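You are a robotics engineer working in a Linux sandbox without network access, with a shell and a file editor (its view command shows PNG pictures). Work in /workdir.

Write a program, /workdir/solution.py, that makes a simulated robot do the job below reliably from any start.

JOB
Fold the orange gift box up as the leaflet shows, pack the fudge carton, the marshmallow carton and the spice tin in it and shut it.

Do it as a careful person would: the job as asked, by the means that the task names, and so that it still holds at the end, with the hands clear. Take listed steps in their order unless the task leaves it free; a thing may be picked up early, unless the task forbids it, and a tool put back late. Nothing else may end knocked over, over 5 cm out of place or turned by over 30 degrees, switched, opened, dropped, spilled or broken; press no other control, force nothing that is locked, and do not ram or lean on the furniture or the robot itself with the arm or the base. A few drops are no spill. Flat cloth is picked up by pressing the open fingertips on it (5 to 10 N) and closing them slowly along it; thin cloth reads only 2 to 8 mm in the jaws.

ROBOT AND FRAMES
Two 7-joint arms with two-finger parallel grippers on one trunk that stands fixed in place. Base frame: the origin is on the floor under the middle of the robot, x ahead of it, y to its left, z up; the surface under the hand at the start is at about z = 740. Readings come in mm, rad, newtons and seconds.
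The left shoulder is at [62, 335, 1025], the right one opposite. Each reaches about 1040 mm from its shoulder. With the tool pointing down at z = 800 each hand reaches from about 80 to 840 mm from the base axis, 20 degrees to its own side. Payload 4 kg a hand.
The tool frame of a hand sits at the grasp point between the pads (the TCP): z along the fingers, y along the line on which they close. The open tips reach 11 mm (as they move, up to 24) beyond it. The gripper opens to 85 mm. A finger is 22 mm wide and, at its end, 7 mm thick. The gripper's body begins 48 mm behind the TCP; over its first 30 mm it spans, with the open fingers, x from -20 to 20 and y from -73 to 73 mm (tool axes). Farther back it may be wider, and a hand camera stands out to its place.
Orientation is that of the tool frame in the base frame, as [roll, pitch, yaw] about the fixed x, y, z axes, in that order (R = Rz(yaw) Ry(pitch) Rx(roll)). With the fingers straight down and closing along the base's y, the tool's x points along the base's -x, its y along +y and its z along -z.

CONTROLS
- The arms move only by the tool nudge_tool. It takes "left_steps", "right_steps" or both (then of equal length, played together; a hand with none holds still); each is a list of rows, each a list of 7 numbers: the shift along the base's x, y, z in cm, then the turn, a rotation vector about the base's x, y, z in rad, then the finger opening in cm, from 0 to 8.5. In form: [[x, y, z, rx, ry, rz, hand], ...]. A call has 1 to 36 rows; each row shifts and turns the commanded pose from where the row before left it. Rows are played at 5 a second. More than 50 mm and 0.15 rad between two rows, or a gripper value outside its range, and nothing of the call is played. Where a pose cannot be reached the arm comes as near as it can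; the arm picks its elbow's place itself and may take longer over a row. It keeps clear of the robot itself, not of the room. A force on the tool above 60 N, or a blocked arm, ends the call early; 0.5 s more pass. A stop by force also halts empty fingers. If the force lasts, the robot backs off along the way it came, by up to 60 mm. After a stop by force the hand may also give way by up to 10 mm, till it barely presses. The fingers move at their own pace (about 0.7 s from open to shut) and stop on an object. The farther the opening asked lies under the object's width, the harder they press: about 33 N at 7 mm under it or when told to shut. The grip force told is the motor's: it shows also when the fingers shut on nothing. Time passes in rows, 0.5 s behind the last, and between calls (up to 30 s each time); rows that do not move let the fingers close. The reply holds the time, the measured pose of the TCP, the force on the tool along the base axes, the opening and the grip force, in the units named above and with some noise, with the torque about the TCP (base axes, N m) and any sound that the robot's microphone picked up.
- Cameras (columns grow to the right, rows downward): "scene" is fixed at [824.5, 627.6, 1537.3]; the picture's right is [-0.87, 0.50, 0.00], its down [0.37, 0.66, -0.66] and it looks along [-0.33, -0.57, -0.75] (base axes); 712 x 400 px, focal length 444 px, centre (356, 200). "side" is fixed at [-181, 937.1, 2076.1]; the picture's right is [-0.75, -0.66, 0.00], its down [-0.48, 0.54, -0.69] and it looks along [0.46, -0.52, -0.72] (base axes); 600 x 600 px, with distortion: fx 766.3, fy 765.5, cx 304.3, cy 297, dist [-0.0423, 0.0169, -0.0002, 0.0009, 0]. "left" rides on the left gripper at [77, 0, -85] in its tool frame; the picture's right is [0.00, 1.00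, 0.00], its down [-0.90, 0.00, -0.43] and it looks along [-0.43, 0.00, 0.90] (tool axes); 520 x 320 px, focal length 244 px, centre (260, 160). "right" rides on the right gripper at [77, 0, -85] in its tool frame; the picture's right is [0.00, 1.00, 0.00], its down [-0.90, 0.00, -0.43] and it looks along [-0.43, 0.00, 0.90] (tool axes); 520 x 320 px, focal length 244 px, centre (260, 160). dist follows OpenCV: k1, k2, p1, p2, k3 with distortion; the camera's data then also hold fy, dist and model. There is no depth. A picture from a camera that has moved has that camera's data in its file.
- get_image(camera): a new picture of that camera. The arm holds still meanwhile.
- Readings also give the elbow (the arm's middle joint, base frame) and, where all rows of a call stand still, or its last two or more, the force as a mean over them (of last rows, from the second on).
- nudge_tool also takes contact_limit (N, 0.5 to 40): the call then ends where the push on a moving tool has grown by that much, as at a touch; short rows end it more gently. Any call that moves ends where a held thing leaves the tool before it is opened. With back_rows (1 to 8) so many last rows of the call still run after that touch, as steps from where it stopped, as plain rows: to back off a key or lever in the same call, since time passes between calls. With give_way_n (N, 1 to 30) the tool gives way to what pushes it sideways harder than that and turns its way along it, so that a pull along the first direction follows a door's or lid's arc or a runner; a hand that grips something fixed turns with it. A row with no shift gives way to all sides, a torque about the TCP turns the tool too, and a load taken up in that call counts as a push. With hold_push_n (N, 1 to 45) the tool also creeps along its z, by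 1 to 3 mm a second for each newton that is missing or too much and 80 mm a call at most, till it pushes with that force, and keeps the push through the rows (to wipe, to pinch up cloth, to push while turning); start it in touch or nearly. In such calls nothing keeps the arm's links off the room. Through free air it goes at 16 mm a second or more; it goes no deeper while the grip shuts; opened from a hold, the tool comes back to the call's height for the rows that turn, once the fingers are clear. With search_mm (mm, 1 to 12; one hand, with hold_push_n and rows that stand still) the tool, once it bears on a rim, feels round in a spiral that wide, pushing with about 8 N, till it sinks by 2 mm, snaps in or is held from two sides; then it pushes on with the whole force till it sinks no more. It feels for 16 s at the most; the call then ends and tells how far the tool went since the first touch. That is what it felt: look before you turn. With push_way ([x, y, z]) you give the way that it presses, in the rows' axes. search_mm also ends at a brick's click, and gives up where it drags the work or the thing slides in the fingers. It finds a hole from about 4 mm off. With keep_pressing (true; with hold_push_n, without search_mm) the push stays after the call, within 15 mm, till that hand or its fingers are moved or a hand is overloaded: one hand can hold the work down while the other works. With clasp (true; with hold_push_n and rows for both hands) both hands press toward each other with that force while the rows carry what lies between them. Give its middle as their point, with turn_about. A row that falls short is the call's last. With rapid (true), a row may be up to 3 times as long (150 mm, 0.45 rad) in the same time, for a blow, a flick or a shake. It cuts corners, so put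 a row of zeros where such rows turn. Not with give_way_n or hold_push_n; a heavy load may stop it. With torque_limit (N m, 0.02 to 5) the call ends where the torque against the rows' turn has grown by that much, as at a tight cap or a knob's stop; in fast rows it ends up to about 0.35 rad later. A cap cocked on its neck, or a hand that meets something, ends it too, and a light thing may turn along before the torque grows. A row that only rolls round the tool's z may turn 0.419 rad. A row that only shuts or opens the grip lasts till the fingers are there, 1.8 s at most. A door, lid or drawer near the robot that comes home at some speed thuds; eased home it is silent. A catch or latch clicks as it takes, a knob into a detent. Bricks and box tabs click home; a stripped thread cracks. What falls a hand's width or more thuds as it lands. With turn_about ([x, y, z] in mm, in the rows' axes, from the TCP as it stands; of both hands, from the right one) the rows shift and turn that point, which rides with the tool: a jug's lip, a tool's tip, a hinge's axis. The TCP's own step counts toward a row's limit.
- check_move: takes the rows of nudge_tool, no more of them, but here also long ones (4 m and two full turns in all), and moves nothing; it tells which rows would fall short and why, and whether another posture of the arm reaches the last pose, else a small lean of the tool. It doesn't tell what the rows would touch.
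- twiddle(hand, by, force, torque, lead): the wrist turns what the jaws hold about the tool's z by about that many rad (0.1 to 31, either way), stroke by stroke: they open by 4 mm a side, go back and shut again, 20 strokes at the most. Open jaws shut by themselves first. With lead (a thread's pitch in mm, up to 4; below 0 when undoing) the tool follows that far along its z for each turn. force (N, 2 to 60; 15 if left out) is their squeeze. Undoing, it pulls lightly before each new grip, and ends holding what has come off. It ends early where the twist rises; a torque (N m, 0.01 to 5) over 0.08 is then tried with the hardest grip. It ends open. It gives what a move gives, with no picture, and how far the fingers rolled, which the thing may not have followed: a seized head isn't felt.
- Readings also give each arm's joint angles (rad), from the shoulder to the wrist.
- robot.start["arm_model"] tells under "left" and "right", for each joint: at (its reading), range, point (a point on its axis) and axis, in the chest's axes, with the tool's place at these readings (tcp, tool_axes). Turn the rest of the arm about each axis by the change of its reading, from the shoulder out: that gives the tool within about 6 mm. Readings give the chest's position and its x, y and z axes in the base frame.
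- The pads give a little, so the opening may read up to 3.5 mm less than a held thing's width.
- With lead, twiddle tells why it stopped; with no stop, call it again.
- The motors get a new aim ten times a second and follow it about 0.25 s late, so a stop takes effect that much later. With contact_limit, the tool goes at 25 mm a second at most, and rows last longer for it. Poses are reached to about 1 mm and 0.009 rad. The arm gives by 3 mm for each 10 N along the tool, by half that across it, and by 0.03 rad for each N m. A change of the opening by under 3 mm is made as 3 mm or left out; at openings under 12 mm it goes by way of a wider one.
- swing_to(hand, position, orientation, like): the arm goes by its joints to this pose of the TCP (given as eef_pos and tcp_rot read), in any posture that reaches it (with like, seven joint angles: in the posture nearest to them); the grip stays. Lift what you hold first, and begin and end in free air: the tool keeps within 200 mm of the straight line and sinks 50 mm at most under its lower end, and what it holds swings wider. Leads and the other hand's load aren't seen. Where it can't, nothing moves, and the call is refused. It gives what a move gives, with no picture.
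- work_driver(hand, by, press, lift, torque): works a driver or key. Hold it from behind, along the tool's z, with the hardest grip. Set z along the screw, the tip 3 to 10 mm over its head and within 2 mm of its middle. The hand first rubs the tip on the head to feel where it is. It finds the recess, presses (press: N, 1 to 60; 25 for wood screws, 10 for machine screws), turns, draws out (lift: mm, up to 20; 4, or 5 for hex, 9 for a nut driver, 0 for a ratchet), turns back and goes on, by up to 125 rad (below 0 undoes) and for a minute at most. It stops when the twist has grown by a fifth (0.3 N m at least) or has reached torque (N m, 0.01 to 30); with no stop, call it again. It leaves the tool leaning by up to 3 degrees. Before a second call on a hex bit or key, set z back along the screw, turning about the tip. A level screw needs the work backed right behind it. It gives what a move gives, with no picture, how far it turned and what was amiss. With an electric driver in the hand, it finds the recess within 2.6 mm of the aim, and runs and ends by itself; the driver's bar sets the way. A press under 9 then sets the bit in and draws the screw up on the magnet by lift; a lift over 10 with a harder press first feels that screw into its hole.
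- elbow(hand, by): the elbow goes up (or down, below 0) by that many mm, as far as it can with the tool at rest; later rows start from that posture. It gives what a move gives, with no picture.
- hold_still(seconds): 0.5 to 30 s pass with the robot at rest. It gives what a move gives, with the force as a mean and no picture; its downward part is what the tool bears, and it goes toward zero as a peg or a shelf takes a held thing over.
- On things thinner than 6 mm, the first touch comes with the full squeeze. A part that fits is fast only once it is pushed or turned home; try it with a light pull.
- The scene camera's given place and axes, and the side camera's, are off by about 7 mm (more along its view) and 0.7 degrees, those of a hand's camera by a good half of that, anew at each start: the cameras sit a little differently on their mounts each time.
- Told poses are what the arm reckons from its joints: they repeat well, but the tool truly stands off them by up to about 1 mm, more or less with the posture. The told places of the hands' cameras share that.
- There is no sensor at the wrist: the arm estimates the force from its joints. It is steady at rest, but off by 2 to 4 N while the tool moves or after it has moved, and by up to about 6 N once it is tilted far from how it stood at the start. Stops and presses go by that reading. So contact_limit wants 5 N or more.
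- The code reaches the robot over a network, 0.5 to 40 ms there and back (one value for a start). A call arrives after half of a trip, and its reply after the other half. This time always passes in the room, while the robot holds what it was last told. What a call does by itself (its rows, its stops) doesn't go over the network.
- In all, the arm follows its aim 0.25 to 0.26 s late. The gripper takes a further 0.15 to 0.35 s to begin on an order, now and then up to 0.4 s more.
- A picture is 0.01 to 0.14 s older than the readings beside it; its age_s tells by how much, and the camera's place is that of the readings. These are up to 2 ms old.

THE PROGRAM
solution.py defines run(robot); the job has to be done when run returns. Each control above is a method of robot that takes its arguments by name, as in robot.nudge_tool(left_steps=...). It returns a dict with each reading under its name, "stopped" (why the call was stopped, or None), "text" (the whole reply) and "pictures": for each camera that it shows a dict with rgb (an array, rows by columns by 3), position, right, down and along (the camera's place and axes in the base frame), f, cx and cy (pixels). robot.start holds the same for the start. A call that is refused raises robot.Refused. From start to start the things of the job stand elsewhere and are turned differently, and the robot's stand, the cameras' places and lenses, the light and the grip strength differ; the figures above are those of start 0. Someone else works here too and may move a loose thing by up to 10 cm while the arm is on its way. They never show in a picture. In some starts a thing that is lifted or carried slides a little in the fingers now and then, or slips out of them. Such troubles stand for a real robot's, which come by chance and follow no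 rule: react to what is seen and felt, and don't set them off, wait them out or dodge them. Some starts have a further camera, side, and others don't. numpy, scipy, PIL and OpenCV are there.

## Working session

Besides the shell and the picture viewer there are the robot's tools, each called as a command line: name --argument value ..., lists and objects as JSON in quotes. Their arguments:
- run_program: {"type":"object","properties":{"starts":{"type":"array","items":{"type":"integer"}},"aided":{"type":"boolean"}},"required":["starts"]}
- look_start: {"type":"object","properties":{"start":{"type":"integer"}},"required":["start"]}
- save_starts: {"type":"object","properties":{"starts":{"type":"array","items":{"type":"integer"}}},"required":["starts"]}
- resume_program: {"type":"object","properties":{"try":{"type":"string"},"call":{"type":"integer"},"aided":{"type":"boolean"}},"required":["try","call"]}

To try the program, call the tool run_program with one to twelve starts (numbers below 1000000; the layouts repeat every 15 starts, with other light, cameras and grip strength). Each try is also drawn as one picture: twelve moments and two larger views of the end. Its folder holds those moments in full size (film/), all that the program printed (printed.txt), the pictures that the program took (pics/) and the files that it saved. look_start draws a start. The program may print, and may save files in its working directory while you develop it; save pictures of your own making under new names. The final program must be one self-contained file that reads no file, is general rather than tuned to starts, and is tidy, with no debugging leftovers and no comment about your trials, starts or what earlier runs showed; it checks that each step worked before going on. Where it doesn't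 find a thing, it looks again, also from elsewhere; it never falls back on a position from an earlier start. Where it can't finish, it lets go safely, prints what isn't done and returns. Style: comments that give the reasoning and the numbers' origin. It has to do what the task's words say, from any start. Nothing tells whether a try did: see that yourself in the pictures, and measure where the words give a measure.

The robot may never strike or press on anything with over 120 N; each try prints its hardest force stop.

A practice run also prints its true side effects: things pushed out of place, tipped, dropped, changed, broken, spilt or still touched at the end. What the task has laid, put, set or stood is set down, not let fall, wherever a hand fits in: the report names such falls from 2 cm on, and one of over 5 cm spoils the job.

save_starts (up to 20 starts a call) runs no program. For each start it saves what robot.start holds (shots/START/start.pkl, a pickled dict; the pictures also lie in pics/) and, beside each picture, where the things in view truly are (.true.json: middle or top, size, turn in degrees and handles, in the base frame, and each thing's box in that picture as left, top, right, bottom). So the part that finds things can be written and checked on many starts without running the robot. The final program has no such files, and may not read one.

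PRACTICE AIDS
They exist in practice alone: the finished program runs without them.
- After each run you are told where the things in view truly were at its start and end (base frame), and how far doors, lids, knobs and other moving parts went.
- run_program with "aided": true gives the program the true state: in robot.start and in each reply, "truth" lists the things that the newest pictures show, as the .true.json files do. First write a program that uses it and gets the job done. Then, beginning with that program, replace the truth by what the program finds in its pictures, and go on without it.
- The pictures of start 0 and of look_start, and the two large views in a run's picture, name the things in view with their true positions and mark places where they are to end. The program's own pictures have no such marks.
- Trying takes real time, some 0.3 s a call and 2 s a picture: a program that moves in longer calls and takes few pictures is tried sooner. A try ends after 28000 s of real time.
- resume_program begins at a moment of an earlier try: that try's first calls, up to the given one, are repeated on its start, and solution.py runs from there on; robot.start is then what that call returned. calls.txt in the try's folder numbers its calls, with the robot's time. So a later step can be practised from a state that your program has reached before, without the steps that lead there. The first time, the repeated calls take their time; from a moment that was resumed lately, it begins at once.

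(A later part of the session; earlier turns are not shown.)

```bash
cd /workdir; ls dev runs
```

```text
dev:
core.py
e1.py
e10.py
e2.py
e3.py
e4.py
e5.py
e6.py
e7.py
e8.py
e9.py
fold.py
fold_old.py
layouts.py
lib.py
m1.py
m2.py
m3.py
m4.py
mk.sh
mont.py
rect.py

runs:
002_start4
003_start0
004_start0
005_start0
006_start0
007_start0
008_start0
009_start0
010_start0
011_start0
012_start0
013_start4
014_start4
015_start4
016_start4
017_start4
018_start4
019_start4
020_start4
021_start4
022_start4
023_start4
024_start4
025_start4
026_start4
027_start4
028_start4
029_start4
030_start4
031_start4
032_start4
033_start4
034_start4
035_start4
```

```bash
cd /workdir; cat dev/core.py
```

```text
import math, time, pickle, re
import numpy as np
import cv2
from scipy.spatial.transform import Rotation as Rot
np.set_printoptions(precision=1, suppress=True, linewidth=200)
TABLE=740.
HANDS={1:'right',-1:'left'}
U,V,Z=np.eye(3)
def unit(v):
    v=np.asarray(v,float); return v/np.linalg.norm(v)
def rot(axis,deg): return Rot.from_rotvec(unit(axis)*np.radians(deg)).as_matrix()
def sin(d): return math.sin(math.radians(d))
def cos(d): return math.cos(math.radians(d))
def tiplen(o): return 24-(math.sqrt(57**2-6**2)-math.sqrt(57**2-(o/2-6)**2))
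def attitude(cam=180,out=0,near=0):
    """right hand, box axes: camera toward azimuth cam (0 = +v, 90 = inward, 180 = front); body leaning out / toward the robot"""
    return rot(U,near)@rot(V,out)@rot(Z,cam)@np.column_stack([V,U,-Z])
class Frame:
    def __init__(s,x,y,yaw): s.c=np.array([x,y,TABLE],float); s.yaw=yaw; s.B=rot(Z,yaw)
    def world(s,p): return s.c+s.B@np.asarray(p,float)
    def local(s,p): return (np.asarray(p,float)-s.c)@s.B
    def pose(s,side,tip,R,o=0,finger=0):
        """finger: +1/-1 = the pad tip on the tool's +y/-y side is put at tip"""
        p=np.asarray(tip,float)-R@np.array([0,finger*o/2,tiplen(o)])
        M=np.diag([side,1.,1.])
        return s.world(M@p), s.B@M@R@np.diag([1.,side,1.]), o
def odd(rep):
    return [l for l in rep['text'].split('\n') if l.strip() and not any(l.startswith(k) for k in ('t:','left_','right_','chest','left joints','right joints','stops so far'))]
class Rig:
    def __init__(s,robot):
        s.r=robot; s.last=robot.start; s.cmd={}; s.truth={}; s.n=0
        s.note(robot.start); s.n=0
        for h in HANDS:
            s.sync(h); s.cmd[h][2]=s.last[HANDS[h]+'_opening']
    def note(s,rep):
        s.n+=1
        if 'left_eef_pos' in rep: s.last=rep
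        if rep.get('truth'):
            t=rep['truth']; t=t['things'] if isinstance(t,dict) else t
            for x in t: s.truth[x['name'].replace('orange gift box ','')]=dict(x,n=s.n)
        return rep
    def pose(s,h):
        return np.array(s.last[HANDS[h]+'_eef_pos'],float), Rot.from_euler('xyz',s.last[HANDS[h]+'_tcp_rot']).as_matrix()
    def force(s,h): return np.array(s.last[HANDS[h]+'_force'])
    def opening(s,h): return s.last[HANDS[h]+'_opening']
    def sync(s,h):
        p,R=s.pose(h); s.cmd[h]=[p,R,s.cmd[h][2] if h in s.cmd else 85.]
    def go(s,paths,step=45.,turn=0.14,**kw):
        """paths: {side: [(p,R,open[,step])...]}"""
        paths={h:(w if isinstance(w,list) else [w]) for h,w in paths.items()}
        n=max(len(w) for w in paths.values())
        rows={h:[] for h in paths}; cur={h:list(s.cmd[h]) for h in paths}; st={h:[] for h in paths}
        for i in range(n):
            tg={}; m=1
            for h,w in paths.items():
                w=w[min(i,len(w)-1)]; t=[c if a is None else a for a,c in zip(w,cur[h])]; t[0]=np.asarray(t[0],float)
                rv=Rot.from_matrix(t[1]@cur[h][1].T).as_rotvec(); tg[h]=(t,rv)
                m=max(m,math.ceil(np.linalg.norm(t[0]-cur[h][0])/(w[3] if len(w)>3 else step)-1e-6),math.ceil(np.linalg.norm(rv)/turn-1e-6))
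            for h,(t,rv) in tg.items():
                for k in range(m):
                    o=cur[h][2]+(t[2]-cur[h][2])*(k+1)/m
                    rows[h].append([*map(float,(t[0]-cur[h][0])/m/10),*map(float,rv/m),float(min(8.5,max(0,o/10)))])
                    st[h].append([cur[h][0]+(t[0]-cur[h][0])*(k+1)/m,Rot.from_rotvec(rv*(k+1)/m).as_matrix()@cur[h][1],o])
                cur[h]=t
        todo=[{h:st[h][k] for h in paths} for k in range(len(st[next(iter(paths))]))]
        held={h:list(s.cmd[h]) for h in HANDS if h not in paths}
        while todo:
            part=todo[:36]; args={}
            for h in part[0]:
                c=s.cmd[h]; args[HANDS[h]+'_steps']=r=[]
                for w in part:
                    w=w[h]; d=(w[0]-c[0]); rv=Rot.from_matrix(w[1]@c[1].T).as_rotvec()
                    d=d/max(1,np.linalg.norm(d)/49.5); rv=rv/max(1,np.linalg.norm(rv)/.149)
                    r.append([*map(float,d/10),*map(float,rv),float(min(8.5,max(0,w[2]/10)))]); c=[c[0]+d,Rot.from_rotvec(rv).as_matrix()@c[1],w[2]]
                s.cmd[h]=c
            rep=s.note(s.r.nudge_tool(**args,**kw))
            if odd(rep): print('  TEXT',odd(rep))
            assert 'short by' not in rep['text']
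            if rep['stopped']:
                for h in HANDS: s.sync(h)
                if 'left the tool' not in rep['stopped']:
                    assert 'passed its limit' not in rep['stopped']
                    return rep
                k=int(re.search(r'row (\d+)',rep['stopped']).group(1))
                todo=[{**w,**held} for w in todo[k-1:]]
            else: todo=todo[36:]
        if 'hold_push_n' in kw or 'give_way_n' in kw:
            for h in paths: s.sync(h)
        return rep
    def free(s,h):
        if np.linalg.norm(s.pose(h)[0]-s.cmd[h][0])>2.5: s.sync(h)
    def grip(s,h,o): return s.go({h:(None,None,o)})
    def wait(s,t):
        rep=s.note(s.r.hold_still(seconds=t))
        if odd(rep): print('  TEXT',odd(rep))
    def pic(s,cam):
        rep=s.note(s.r.get_image(camera=cam)); return rep['pictures'][cam]
    def show(s,tag=''):
        b=s.truth['orange gift box']; F=s.box()
        o=f"#{s.n} {tag} t={s.last['t']:.1f} box {b['centre']} {b['yaw']} {b['tilt']}"
        for h in (-1,1):
            p,R=s.pose(h)
            o+=f" | {HANDS[h][0]} e{(p-s.cmd[h][0])@F.B} F{s.force(h)@F.B} o{s.opening(h):.1f} j7 {s.last[HANDS[h]+'_joint angles'][6]:.1f}"
        if hasattr(s,'ref') and (np.linalg.norm(F.c-s.ref.c)>15 or b['tilt']>6): print(o); s.pic('side'); raise SystemExit('box moved')
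        print(o); print('     ',' '.join(f"{''.join(w[0] for w in k.split()) if ' ' in k else k}={v['now']:.0f}" for k,v in sorted(s.truth.items()) if 'now' in v and v['n']==s.n))
    def box(s):
        b=s.truth['orange gift box']; return Frame(*b['centre'][:2],b['yaw'])
def slow(w,step): return (*w[:3],step)
def shifted(w,d): return (w[0]+np.asarray(d,float),*w[1:3])
class Arm:
    def __init__(s,start,h):
        m=start['arm_model'][HANDS[h]]
        C=np.array(start['chest axes'],float).T; c=np.array(start['chest position'],float)
        s.q0=np.array(m['at']); s.rng=np.array(m['range'])
        s.pt=np.array(m['point'])@C.T+c; s.ax=np.array([unit(C@a) for a in np.array(m['axis'])])
        s.p0=C@np.array(m['tcp'])+c; s.R0=C@np.array(m['tool_axes']).T
    def fk(s,q):
        Rs=Rot.from_rotvec(s.ax*(q-s.q0)[:,None]).as_matrix()
        R=np.eye(3); t=np.zeros(3); P=[];A=[]
        for Ri,pt,ax in zip(Rs,s.pt,s.ax):
            P.append(R@pt+t);A.append(R@ax)
            t=t+R@(pt-Ri@pt); R=R@Ri
        return R@s.p0+t,R@s.R0,np.array(P),np.array(A)
    def ik(s,p,R,q,it=80):
        q=np.array(q,float)
        for i in range(it):
            pp,RR,P,A=s.fk(q)
            e=np.r_[(p-pp)/300,Rot.from_matrix(R@RR.T).as_rotvec()]
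            J=np.vstack([np.cross(A,pp-P).T/300,A.T])
            d=J.T@np.linalg.solve(J@J.T+1e-3*np.eye(6),e)
            q=np.clip(q+d/max(1,np.abs(d).max()/.3),s.rng[:,0]+.03,s.rng[:,1]-.03)
        return q,np.linalg.norm(e[:3])*300,np.linalg.norm(e[3:])
def swing(g,h,w):
    like,e,_=Arm(g.r.start,h).ik(w[0],w[1],[0.2,.5,0,1.5,0,1.2,0])
    print('swing',h,like.round(2).tolist(),round(e,1))
    g.note(g.r.swing_to(hand=HANDS[h],position=[float(x) for x in w[0]],orientation=[float(x) for x in Rot.from_matrix(w[1]).as_euler('xyz')],like=[float(x) for x in like]))
    g.cmd[h][:2]=w[:2]
def offset(g,h,e): g.cmd[h][0]=g.cmd[h][0]-rot(Z,-90)@np.array(e,float)
```

```bash
cd /workdir; cat dev/fold.py
```

```text
def pins(g,box,goals):
    R=attitude(0); P=lambda F,u,v,z: {h:F.pose(h,(u,v,z),R) for h in HANDS}
    def both(ws,**k): return g.go({h:[w[h] for w in ws] for h in HANDS},**k)
    both([P(box,150,138,70),P(box,150,138,8)]); both([P(box,148,137,-.3),P(box,128,129,-.3),P(box,121,127,-.3)],step=8); g.show('pinned')
    both([P(F,121,127,-.3) for F in goals],step=20,turn=.08); g.show('moved')
    both([P(goals[-1],130,130,1),P(goals[-1],135,132,15),P(goals[-1],160,100,110)],step=30)
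def pull(g,h,box,goal):
    P=lambda F,v,z: F.pose(h,(0,v,z),attitude(180),85)
    g.go({h:[P(box,-30,70),P(box,-40,10),slow(P(box,-51,8),6),slow(P(goal,-51,8),15)]}); g.show('pulled')
def front_wall(g,box,lean=35):
    RL=attitude(180,30,-20)
    hold=lambda z,d=0: box.pose(-1,(-20-d,15-d,z),RL)
    def at(v,z,l): return box.pose(1,(42,v,z),attitude(-90,0,l),85,1)
    g.go({-1:[box.pose(-1,(140,60,120),attitude(90)),box.pose(-1,(120,40,110),RL)],1:[box.pose(1,(150,-60,130),attitude(-90),85)]})
    g.go({-1:[hold(40),hold(12),slow(hold(-6,2),5)],1:[at(-135,40,lean),at(-130,-12,lean),at(-130,-12,lean)]}); g.show('held')
    def edge(a,l,pre=2.5,d=12):
        return at(-61.5-(57.8-pre)*cos(a)+d*sin(l),1.5+(57.8-pre)*sin(a)-d*cos(l),l)
    def tip(a,l=35,r=47): return at(-61.5-r*cos(a)-1.5*sin(a),1.5+r*sin(a)-1.5*cos(a),l)
    g.go({1:[slow(edge(0,lean),6)]+[edge(a,lean) for a in (8,16,25,35,45)]}); g.show('hooked')
    g.go({1:[tip(a,lean+(35-lean)*(a-60)/78) for a in np.linspace(60,138,7)]}); g.show('over')
    g.wait(4)
    g.go({1:[tip(a) for a in (120,100,80,65)]+[at(-100,90,20)]}); g.show('front done')
def back_wall(g,box,ve):
    RL=attitude(90,20,0)
    def rock(t,z):
        T=rot(U,t); e=np.array([0,ve,0.]); return box.pose(-1,e+T@(np.array([-40,-4,z])-e),T@RL,56)
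    def under(a,u,out,n,r=135):
        return box.pose(1,(u,61.5+r*cos(a)+n*sin(a),1.5+r*sin(a)-n*cos(a)),attitude(90,out))
    g.go({-1:[box.pose(-1,(0,-10,30),attitude(180),56),box.pose(-1,(-20,-4,85),attitude(180),56),rock(0,85),rock(0,14)],1:[box.pose(1,(190,150,130),attitude(45,20)),box.pose(1,(165,196,80),attitude(90,62)),box.pose(1,(165,196,50),attitude(90,62)),box.pose(1,(165,196,14),attitude(90,62))]}); g.show('beside wing')
    g.go({-1:[slow(rock(0,0),5),rock(7,0),rock(14,0)]}); g.show('tilted')
    g.go({1:[slow(box.pose(1,(100,196,14),attitude(90,62)),20)]}); g.show('under'); g.pic('scene')
    g.go({-1:[rock(7,-2),rock(0,-5),rock(-2,-7)]}); g.show('held')
    g.go({1:[under(a,u,o,n) for a,u,o,n in ((15,97,62,10),(25,90,70,12),(35,85,75,12),(45,85,75,12))]}); g.show('half'); g.pic('scene')
    g.go({1:[under(a,85,75,13) for a in np.linspace(55,88,4)]}); g.show('up'); g.pic('scene')
    g.wait(3)
    g.go({1:[under(a,85,75,13) for a in (70,55,40)]+[under(35,200,70,13),box.pose(1,(230,160,130),attitude(45,35)),box.pose(1,(230,140,120),attitude(-45,35))]}); g.show('released'); g.pic('scene')
def ear_pinch(g,h,box,v,a0,a1,a2,lam=37):
    R0=rot(V,lam)@attitude(-90)
    def P(a,o,back=0):
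        T=rot(U,a-90); return box.pose(h,np.array([0,v,1.5])+T@(np.array([126,0,27.])-back*R0[:,2]),T@R0,o)
    g.go({h:[P(a0,45,60),P(a0,45)]}); g.show('at ear'); g.grip(h,0); g.show('pinched')
    g.go({-h:[shifted(g.cmd[-h],(0,0,25)),box.pose(-h,(0,0,100),attitude(90,20)),box.pose(-h,(230,-20,130),attitude(160,25))]}); g.show('free')
    g.go({h:[P(a,0) for a in np.linspace(a0,a1,12)]}); g.show('over'); g.pic('scene'); g.pic('left')
    g.wait(4)
    g.go({h:[P(a,0) for a in np.linspace(a1,a2,7)]}); g.show('back'); g.grip(h,35); g.go({h:P(a2,35,60)}); g.show('let go')
def hold_floor(g,h,box,u=40,v=0):
    R=attitude(175,15); P=lambda z,u=u: box.pose(h,(u,v,z),R)
    g.go({h:[P(100,u+30),P(80),P(16),slow(P(-7),5)]})
def leave_floor(g,h,box):
    g.go({h:[shifted(g.cmd[h],(0,0,20)),shifted(g.cmd[h],(0,0,95)),box.pose(h,(200,-10,110),attitude(175,35))]})
def ears(g,h,box,walls):
    R=attitude(175,40)
    for end,wall in ((-1,walls[0]),(1,walls[1])):
        z=24; hinge=61.5+z/math.tan(math.radians(wall))
        def P(a,r=41,z=z):
            n=1.5+11*abs(cos(a))+5*abs(sin(a))
            return box.pose(h,(95+r*cos(a)+n*sin(a),end*(hinge-r*sin(a)+n*cos(a)),z),R)
        g.go({h:[box.pose(h,(185,end*80,z+10),R),P(-12,70),P(-12)]})
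        g.go({h:[P(a) for a in np.linspace(0,162,10)]}); g.show('ear over')
        g.wait(3)
        g.go({h:[P(a) for a in (145,128,110,92,75)]+[box.pose(h,(180,end*20,z+10),R)]}); g.show('ear done')
def on_ears(g,h,box):
    R=attitude(90); P=lambda z,o: box.pose(h,(96,0,z),R,o)
    g.go({h:[shifted(g.cmd[h],(0,0,25)),shifted(g.cmd[h],(0,0,90)),P(90,85),P(70,85),slow(P(53,85),4)]}); g.show('on ears')
def press_ears(g,h,box):
    R=attitude(90); P=lambda z,o: box.pose(h,(96,0,z),R,o)
    g.go({h:[P(53-19*k/6,85-58*k/6) for k in range(1,7)]}); g.show('ears down')
def leave_ears(g,h,box):
    g.go({h:[box.pose(h,(96,0,55),attitude(90),27),box.pose(h,(110,0,110),attitude(90),27)]})
def press_fold(g,h,box,u=95,v=-33):
    R=attitude(180,55); P=lambda u,z: box.pose(h,(u,v,z),R)
    D=lambda z: slow(P(-u+(68-z)*.12,z),4)
    g.go({h:[P(60,120),P(-50,95),P(-u,80),D(56)]}); g.show('on fold')
    g.grip(-h,16); g.show('loose'); clicks=0
    for z in (51,46,41):
        rep=g.go({h:D(z)}); g.show('press %d'%z)
    g.go({h:[D(68),P(-u,80),P(0,120)]})
INNER=1 if attitude(180)[0,1]<0 else -1
def roller(box,h,tip,out,o,v=0): return box.pose(h,(tip[0],v,tip[1]),attitude(180,out),o,INNER)
def arc(a,r=100,n=9): return (98.2+r*cos(a)+n*sin(a),1.5+r*sin(a)-n*cos(a))
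def two(box,h,a,b,v=0):
    d=np.subtract(a,b); return roller(box,h,a,math.degrees(math.atan2(d[1],-d[0])),float(np.hypot(*d)),v)
def outer_wall(g,h,box,ve):
    P=lambda *a: roller(box,h,*a); v=ve-21
    g.go({h:[P((250,40),55,0,v),P((245,-27),55,0,v),P((204,-27),55,0,v)]}); g.show('under side')
    g.go({h:[P(arc(-8,105),55,0,v),P(arc(5,104),55,0,v),P(arc(20,102),55,0,v),P(arc(35),57,0,-20),P(arc(50,97),58,20,-5),P(arc(65,95),60,40)]}); g.show('side 65')
    g.go({h:[two(box,h,(110,93),(130,52)),two(box,h,(90,91),(112,51))]}); g.show('side a'); g.wait(1.5)
    g.go({h:[two(box,h,(110,93),(130,52)),P(arc(65,95),60,40),P(arc(50,95),60,20),P(arc(38,100),57,0)]}); g.show('eased')
def leave_outer(g,h,box):
    P=lambda *a: roller(box,h,*a)
    g.go({h:[P(arc(36,150),55,0,0),P((230,150),35,0,0)]})
def reach_outer(g,h,box):
    P=lambda *a: roller(box,h,*a)
    g.go({h:[P((230,150),35,0,0),P(arc(36,150),55,0),P(arc(36,100),57,0)]})
def upright(g,h,box):
    P=lambda *a: roller(box,h,*a); T=lambda a,b: two(box,h,a,b)
    g.go({h:[P(arc(50,97),58,20),P(arc(65,95),60,40),T((110,93),(130,52)),T((99,92),(120,51))]}); g.show('side a')
def roll(g,h,box):
    T=lambda *a: two(box,h,*a)
    g.go({h:[T((90,91),(112,51)),T((78,87),(102,50)),T((68,78),(100,50))]}); g.show('side b')
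    g.go({h:[T((64,68),(100,50)),T((62,60),(100,50))]}); g.show('side c')
    g.go({h:[T((62,52),(100,48),3),T((63,43),(100,43),6)]}); g.show('side d')
    g.go({h:[T((66,32),(100,32),10),T((68,22),(100,22),12),T((69,13),(100,13),12)]}); g.show('side e')
def squeeze(g,h):
    g.free(h); g.grip(h,0); g.show('squeezed'); g.wait(1); g.show('squeezed')
def wall_grip(box,h,v,z,o): 
    p,R,_=box.pose(h,(95,v,z),attitude(180),10); return p,R,o
def pinch_wall(g,h,box,v,z=22):
    g.go({h:[wall_grip(box,h,v,95,36),wall_grip(box,h,v,z,36)]}); g.grip(h,0)
def unpinch(g,h,box,v):
    g.grip(h,32); g.go({h:wall_grip(box,h,v,100,32)})
def carry(g,h,box,goal):
    p,R=g.pose(h); T=goal.B@box.B.T
    g.go({h:(goal.world(box.local(p)),T@R,None)},step=25)
def tuck(g,h,box,hinge,lam=70):
    R0=rot(V,lam)@attitude(-90)
    def P(a,o,back=0):
        T=rot(U,a); return box.pose(h,np.array([0,hinge,179.])+T@(np.array([52,0,22.])-back*R0[:,2]),T@R0,o)
    g.go({h:[box.pose(h,(240,20,170),attitude(60,30),45),box.pose(h,(220,40,200),attitude(-30,50),45),P(0,45,110),P(0,45,60),P(0,45)]}); g.show('at tuck'); g.pic(HANDS[h]); g.grip(h,0); g.show('pinched')
    g.go({h:[P(a,0) for a in np.linspace(0,122,16)]}); g.show('tuck over'); g.pic('scene'); g.wait(2)
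    g.go({h:[P(a,0) for a in np.linspace(122,72,7)]}); g.show('back'); g.grip(h,35); g.go({h:P(72,35,100)}); g.show('let go')
def wing(g,h,box,hinge,cam=0):
    R=attitude(cam,75)
    def P(a,r=39,z=132):
        n=1.5+11*abs(cos(a))+2*abs(sin(a)); lead=12*sin(min(180,a*2)) if a>0 else 0; lead-=max(0,a-90)/68*9
        return box.pose(h,(87+r*cos(a)+n*sin(a),hinge-r*sin(a)+n*cos(a)-lead,z),R)
    g.go({h:[box.pose(h,(200,hinge-10,150),R),box.pose(h,(190,hinge+25,135),R),P(-15)]}); g.show('at wing')
    g.go({h:[P(a) for a in np.linspace(0,90,7)]}); g.show('wing 90')
    g.go({h:[P(a) for a in np.linspace(105,158,5)]}); g.show('wing over'); g.pic(HANDS[h]); g.wait(3)
    g.go({h:[P(a) for a in (140,120,100,80)]+[box.pose(h,(170,10,135),R)]}); g.pic(HANDS[h]); g.show('wing done')
def home(box,h,cam=150): return box.pose(h,(260,0,130),attitude(cam,10),85)
def pick(g,h,xy,yaw,width,lean=0):
    """yaw: world direction across the jaws"""
    F=Frame(*xy,-90); cam=(h*yaw-35)%180+35; R=attitude(cam)
    away=np.array([-h*(xy[1]+335*h),xy[0]-62,0]); axis=R[:,1]*np.sign(np.cross(R[:,1],-Z)@away)
    R=rot(axis,lean)@R
    P=lambda z,o: (*F.pose(h,(0,0,z),R,width)[:2],o)
    g.go({h:[P(100,85),P(60,85),P(14,85)]}); g.grip(h,width-8); g.show('gripped')
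    g.go({h:P(100,width-8)}); g.wait(1); g.show('lifted')
def park(g,h,xy0,xy1):
    w=g.cmd[h]; d=np.r_[np.subtract(xy1,xy0),0]
    g.go({h:[shifted(w,d),shifted(w,d-[0,0,78]),slow(shifted(w,d-[0,0,86.5]),3)]}); g.grip(h,85); g.go({h:shifted(g.cmd[h],(0,0,90))})
def put(g,h,box,u0,u1,v,cam,width):
    P=lambda u,z,o=width-8: (*box.pose(h,(h*u,v,z),attitude(cam),width)[:2],o)
    g.go({h:[P(h*240,110),P(u0,110),P(u0,40),slow(P(u0,20),10),slow(P(u1,19),10),slow(P(u1,15.5),3)]}); g.show('down')
    g.grip(h,width+5); g.go({h:[P(u1,45,width+5),P(u1,110,width+5)]}); g.show('put')
def brace(g,h,box):
    R=attitude(90,82); P=lambda u,z: box.pose(h,(u,-25,z),R)
    g.go({h:[P(150,110),P(93,88),slow(P(93,62),5)]}); g.show('braced')
def lid_point(th,s,n=1.5): return np.array([61.5-s*sin(th)+n*cos(th),59.6+s*cos(th)+n*sin(th)])
def tuck_point(th,tau,r,n=1.5): return lid_point(th,119.6,0)+[-r*sin(th+tau)+n*cos(th+tau),r*cos(th+tau)+n*sin(th+tau)]
def shut(g,h,box):
    def S(rear,near,o):
        R=attitude(90,0,near); return box.pose(h,(0,*rear),R,o,1 if R[1,1]>0 else -1)
    def T(th,tau,r=30,s=85):
        a=lid_point(th,s); d=a-tuck_point(th,tau,r); return S(a,math.degrees(math.atan2(d[1],d[0])),float(np.hypot(*d)))
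    g.go({h:[S((80,260),0,85),S((80,160),0,85),S(lid_point(-5,92),0,85)]}); g.show('behind lid')
    g.go({h:[S(lid_point(th,s),n,85) for th,s,n in ((10,92,0),(20,91,0),(30,90,0),(40,88,5),(48,86,10))]}); g.show('lid 48'); g.pic('side')
    g.go({h:[T(52,75,42),T(56,90,36),T(58,105),T(60,112)]}); g.show('lid 60'); g.pic('side'); g.pic(HANDS[-h])
    g.go({h:[T(64,112),T(68,109,28),T(72,105,25)]}); g.show('lid 72'); g.pic('side'); g.pic(HANDS[-h])
    g.go({h:[S(lid_point(73,85),0,60),S(lid_point(78,85),-5,60),S(lid_point(84,85),-8,60),S(lid_point(88,85),-10,60),slow(S(lid_point(93,85),-10,60),4)]}); g.show('lid down'); g.wait(4)
    g.go({h:[S(lid_point(80,85),-10,60),S((0,200),0,60)]}); g.show('shut')
```

```bash
cd /workdir; cat dev/m4.py; cat runs/035_start4/printed.txt | tail -60; ls runs/035_start4/pics; tail -40 runs/035_start4/calls.txt
```

```text
def run(robot):
    g=Rig(robot); offset(g,-1,(-.5,-.3,0)); g.pic('scene'); g.show('resumed'); g.ref=box=g.box()
    wing(g,-1,box,62); g.pic('side')
    g.go({-1:[box.pose(-1,(200,-20,130),attitude(90,40),36),box.pose(-1,(150,-35,120),attitude(180,10),36)]})
    unpinch(g,1,box,-35); box=g.box(); pinch_wall(g,-1,box,-35,38); g.show('holds'); box=g.box()
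    g.go({1:[box.pose(1,(200,-20,130),attitude(170,40))]})
    wing(g,1,box,62,170); g.pic('side'); g.show('flaps')
    unpinch(g,-1,box,-35); box=g.box(); g.go({-1:box.pose(-1,(170,-35,120),attitude(130,40))}); brace(g,-1,box)
    g.go({1:[box.pose(1,(200,20,220),attitude(90,30)),box.pose(1,(120,60,260),attitude(90,10),85)]})
    shut(g,1,g.box()); g.go({-1:[shifted(g.cmd[-1],(0,0,30)),box.pose(-1,(200,-35,120),attitude(90,60))]}); g.wait(5); g.pic('side'); g.show('end')
#1 resumed t=351.7 box [540.0, -40.0, 742.0] -92.0 0 | l e[-0.5 -0.3  0. ] F[-0.3  1.   2.5] o34.8 j7 0.7 | r e[0. 0. 0.] F[-1.   0.5 -1.5] o9.5 j7 1.9
      bw=90 fw=89 llw=-1 lwt=94 lid=0 rfe=90 riw=89 rlw=16 row=90 rwt=91 tf=67
#2 at wing t=353.7 box [540.0, -40.0, 741.0] -92.0 0 | l e[-0.5 -0.2 -1. ] F[-4.2 -0.   1.1] o0.0 j7 0.5 | r e[-0.1  0.1  0. ] F[-1.1  0.9 -1.2] o9.5 j7 1.9
      bw=90 fw=89 liw=86 llw=-1 low=90 lwt=94 rfe=90 riw=89 rlw=16 row=90 rwt=91
#3 wing 90 t=355.6 box [539.0, -41.0, 742.0] -91.0 0 | l e[0.  0.  0.2] F[-3.5  0.4  1.9] o0.0 j7 0.6 | r e[1.1 0.5 0.1] F[ 1.8  0.4 -1.3] o9.5 j7 1.9
      fw=90 liw=86 llw=85 low=90 lwt=93 lid=4 rfe=90 riw=89 rlw=16 row=90 rwt=91
#4 wing over t=357.1 box [541.0, -42.0, 742.0] -92.0 0 | l e[ 0.5 -1.3  0.3] F[-3.6 -1.3  3.3] o0.0 j7 0.6 | r e[1.3 0.6 0.1] F[ 1.8  2.3 -0.1] o9.5 j7 1.9
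      fw=90 liw=86 llw=153 lwt=93 lid=-5 rfe=90 riw=89 rlw=16 row=90 rwt=91 tf=67
#8 wing done t=363.1 box [539.0, -40.0, 742.0] -92.0 0 | l e[ 1.2 -0.1  0.1] F[-1.7  0.   2.6] o0.0 j7 0.6 | r e[-0.   0.3  0. ] F[-0.5  0.8  0.3] o9.5 j7 1.9
      bw=89 fw=90 llw=87 low=90 lwt=93 lid=-1 rfe=90 riw=89 rlw=16 row=90 rwt=91
#14 holds t=374.2 box [540.0, -40.0, 742.0] -91.0 0 | l e[ 0.  -0.6 -0.3] F[-1.8  0.9  2. ] o9.5 j7 1.9 | r e[ 0.2 -0.1  0.2] F[-2.  -0.5 -0.8] o32.5 j7 2.0
      fw=90 liw=87 llw=87 low=90 lwt=93 lid=-1 rfe=90 riw=89 rlw=16 row=90 rwt=90
#16 at wing t=378.1 box [540.0, -40.0, 742.0] -91.0 0 | l e[-0.2 -0.6 -0.3] F[-1.8 -0.   0.8] o9.5 j7 1.9 | r e[-0.7  0.7  0.3] F[-3.4  2.7 -0.6] o0.0 j7 2.8
      bw=89 fw=90 liw=87 llw=87 low=90 lwt=93 lid=-1 riw=89 rlw=16 row=90 rwt=90
#17 wing 90 t=380.0 box [542.0, -38.0, 742.0] -90.0 0 | l e[-0.9  1.  -0.4] F[-3.3  1.7  0.9] o9.5 j7 1.9 | r e[ 0.4 -0.1  0.4] F[-1.9  0.8 -1.5] o0.0 j7 2.8
      fw=90 liw=87 llw=87 low=90 lwt=93 lid=-2 rfe=90 riw=89 rlw=85 row=90 rwt=90
#18 wing over t=381.6 box [542.0, -39.0, 742.0] -90.0 0 | l e[-0.2  0.4 -0.1] F[-3.3  1.1  1.6] o9.5 j7 1.9 | r e[ 0.2 -0.4  0.1] F[-1.5  1.5 -1.5] o0.0 j7 2.8
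      fw=90 liw=87 llw=87 low=90 lwt=93 lid=-5 riw=89 rlw=150 row=90 rwt=90 tf=67
#22 wing done t=387.6 box [541.0, -40.0, 742.0] -91.0 0 | l e[ 0.1  0.2 -0.1] F[-1.8  0.4  1.6] o9.5 j7 1.9 | r e[-0.8  0.3 -0.1] F[-3.8  2.6  0.2] o0.0 j7 2.8
      bw=89 fw=90 lbe=90 liw=87 llw=87 low=90 lwt=93 riw=89 rlw=85 row=90 rwt=90
#23 flaps t=387.6 box [541.0, -40.0, 742.0] -91.0 0 | l e[ 0.1  0.2 -0.1] F[-1.8  0.4  1.6] o9.5 j7 1.9 | r e[-0.8  0.3 -0.1] F[-3.8  2.6  0.2] o0.0 j7 2.8
      bw=89 fw=90 lbe=90 liw=87 llw=87 low=90 lwt=93 riw=89 rlw=85 row=90 rwt=90
#27 braced t=395.6 box [541.0, -40.0, 741.0] -91.0 0 | l e[ 0.6 -0.4  9.2] F[-2.3  2.2 19.3] o0.0 j7 1.9 | r e[-0.7  0.1  0.2] F[-3.7  3.   0.1] o0.0 j7 2.8
      bw=89 fw=90 lbe=90 liw=87 llw=87 low=90 lwt=92 riw=89 rlw=85 row=90 rwt=90
#29 behind lid t=401.0 box [541.0, -40.0, 741.0] -91.0 0 | l e[ 0.5 -0.4  9.2] F[-1.9  1.9 18.1] o0.0 j7 1.9 | r e[-0.3 -0.1 -0.1] F[-0.4  0.8 -0.3] o85.2 j7 0.7
      bw=89 fw=90 lbe=90 liw=87 llw=87 low=90 lwt=92 lid=-1 rlw=85 rwt=90 tf=67
#30 lid 48 t=402.6 box [541.0, -40.0, 741.0] -91.0 0 | l e[ 0.4 -0.4  9.2] F[-2.5  1.7 18.4] o0.0 j7 1.9 | r e[-0.8  0.1  0.9] F[-2.2  2.9  2.1] o85.2 j7 0.4
      fw=90 lbe=90 liw=87 llw=88 low=90 lwt=92 lid=44 rfe=90 rlw=87 rwt=90 tf=66
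#32 lid 60 t=404.7 box [539.0, -40.0, 741.0] -92.0 0 | l e[ 0.7 -1.   9. ] F[-2.6  0.8 17.5] o0.0 j7 1.9 | r e[-1.3  8.3 11.3] F[-1.4  9.5 13.5] o59.2 j7 0.1
      bw=91 fw=90 lbe=90 liw=87 llw=88 low=90 lwt=92 lid=39 rlw=87 rwt=90 tf=99
#35 lid 72 t=406.3 box [539.0, -40.0, 741.0] -92.0 0 | l e[ 0.7 -1.1  9. ] F[-2.2  1.2 17.2] o0.0 j7 1.9 | r e[-1.4  5.3 15.5] F[ 1.5  3.1 20. ] o62.8 j7 -0.1
      fw=90 lbe=90 liw=87 llw=88 low=90 lwt=92 lid=48 rfe=90 rlw=88 rwt=90 tf=92
  TEXT ['stopped in row 7 (right hand): the held thing left the tool; the commanded pose is now the measured one']
#39 lid down t=410.0 box [562.0, -31.0, 741.0] -85.0 0 | l e[0.2 2.  8.7] F[-0.5  2.6 16.7] o0.0 j7 1.9 | r e[-0.2 -1.6  4.1] F[ 1.3 -6.8  9.1] o61.2 j7 0.6
box moved
210_scene.json
210_scene.png
214_left.json
214_left.png
217_left.json
217_left.png
218_side.json
218_side.png
229_right.json
229_right.png
232_right.json
232_right.png
233_side.json
233_side.png
242_side.json
242_side.png
244_side.json
244_side.png
245_left.json
245_left.png
247_side.json
247_side.png
248_left.json
248_left.png
251_side.json
251_side.png
167 351.7 s get_image
168 353.7 s nudge_tool
169 355.6 s nudge_tool
170 357.1 s nudge_tool
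171 357.1 s get_image
172 360.6 s hold_still
173 363.1 s nudge_tool
174 363.1 s get_image
175 363.1 s get_image
176 369.2 s nudge_tool
177 370.3 s nudge_tool
178 371.4 s nudge_tool
179 372.9 s nudge_tool
180 374.2 s nudge_tool
181 376.0 s nudge_tool
182 378.1 s nudge_tool
183 380.0 s nudge_tool
184 381.6 s nudge_tool
185 381.6 s get_image
186 385.1 s hold_still
187 387.6 s nudge_tool
188 387.6 s get_image
189 387.6 s get_image
190 388.7 s nudge_tool
191 389.8 s nudge_tool
192 391.9 s nudge_tool
193 395.6 s nudge_tool
194 399.1 s nudge_tool
195 401.0 s nudge_tool
196 402.6 s nudge_tool
197 402.6 s get_image
198 404.7 s nudge_tool
199 404.7 s get_image
200 404.7 s get_image
201 406.3 s nudge_tool
202 406.3 s get_image
203 406.4 s get_image
204 408.6 s nudge_tool
205 410.0 s nudge_tool
206 410.0 s get_image
```

```bash
cd /workdir; cat dev/mont.py; cd runs/035_start4/pics; python3 - <<'E'
import cv2,numpy as np
ims=[]
for f in ['242_side','244_side','247_side','251_side']:
    im=cv2.imread(f+'.png'); ims.append(cv2.resize(im[200:400,230:430],None,fx=2.6,fy=2.6,interpolation=cv2.INTER_CUBIC))
r1=np.hstack(ims[:3])
r2=np.hstack([cv2.imread(f+'.png') for f in ['245_left','248_left','232_right']])
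cv2.imwrite('/workdir/tmp_a.png',np.vstack([r1,r2]))
E
```

```text
import sys
from PIL import Image, ImageDraw
# usage: mont.py out cols scale files...
out,cols,sc=sys.argv[1],int(sys.argv[2]),float(sys.argv[3]); fs=sys.argv[4:]
ims=[Image.open(f).convert('RGB') for f in fs]
ims=[i.resize((int(i.width*sc),int(i.height*sc)),Image.LANCZOS) for i in ims]
w=max(i.width for i in ims);h=max(i.height for i in ims)
W=Image.new('RGB',(w*cols,h*((len(ims)+cols-1)//cols)))
for k,(i,f) in enumerate(zip(ims,fs)):
    ImageDraw.Draw(i).text((3,3),f.split('/')[-1],fill=(0,255,255)); W.paste(i,((k%cols)*w,(k//cols)*h))
W.save(out)
```

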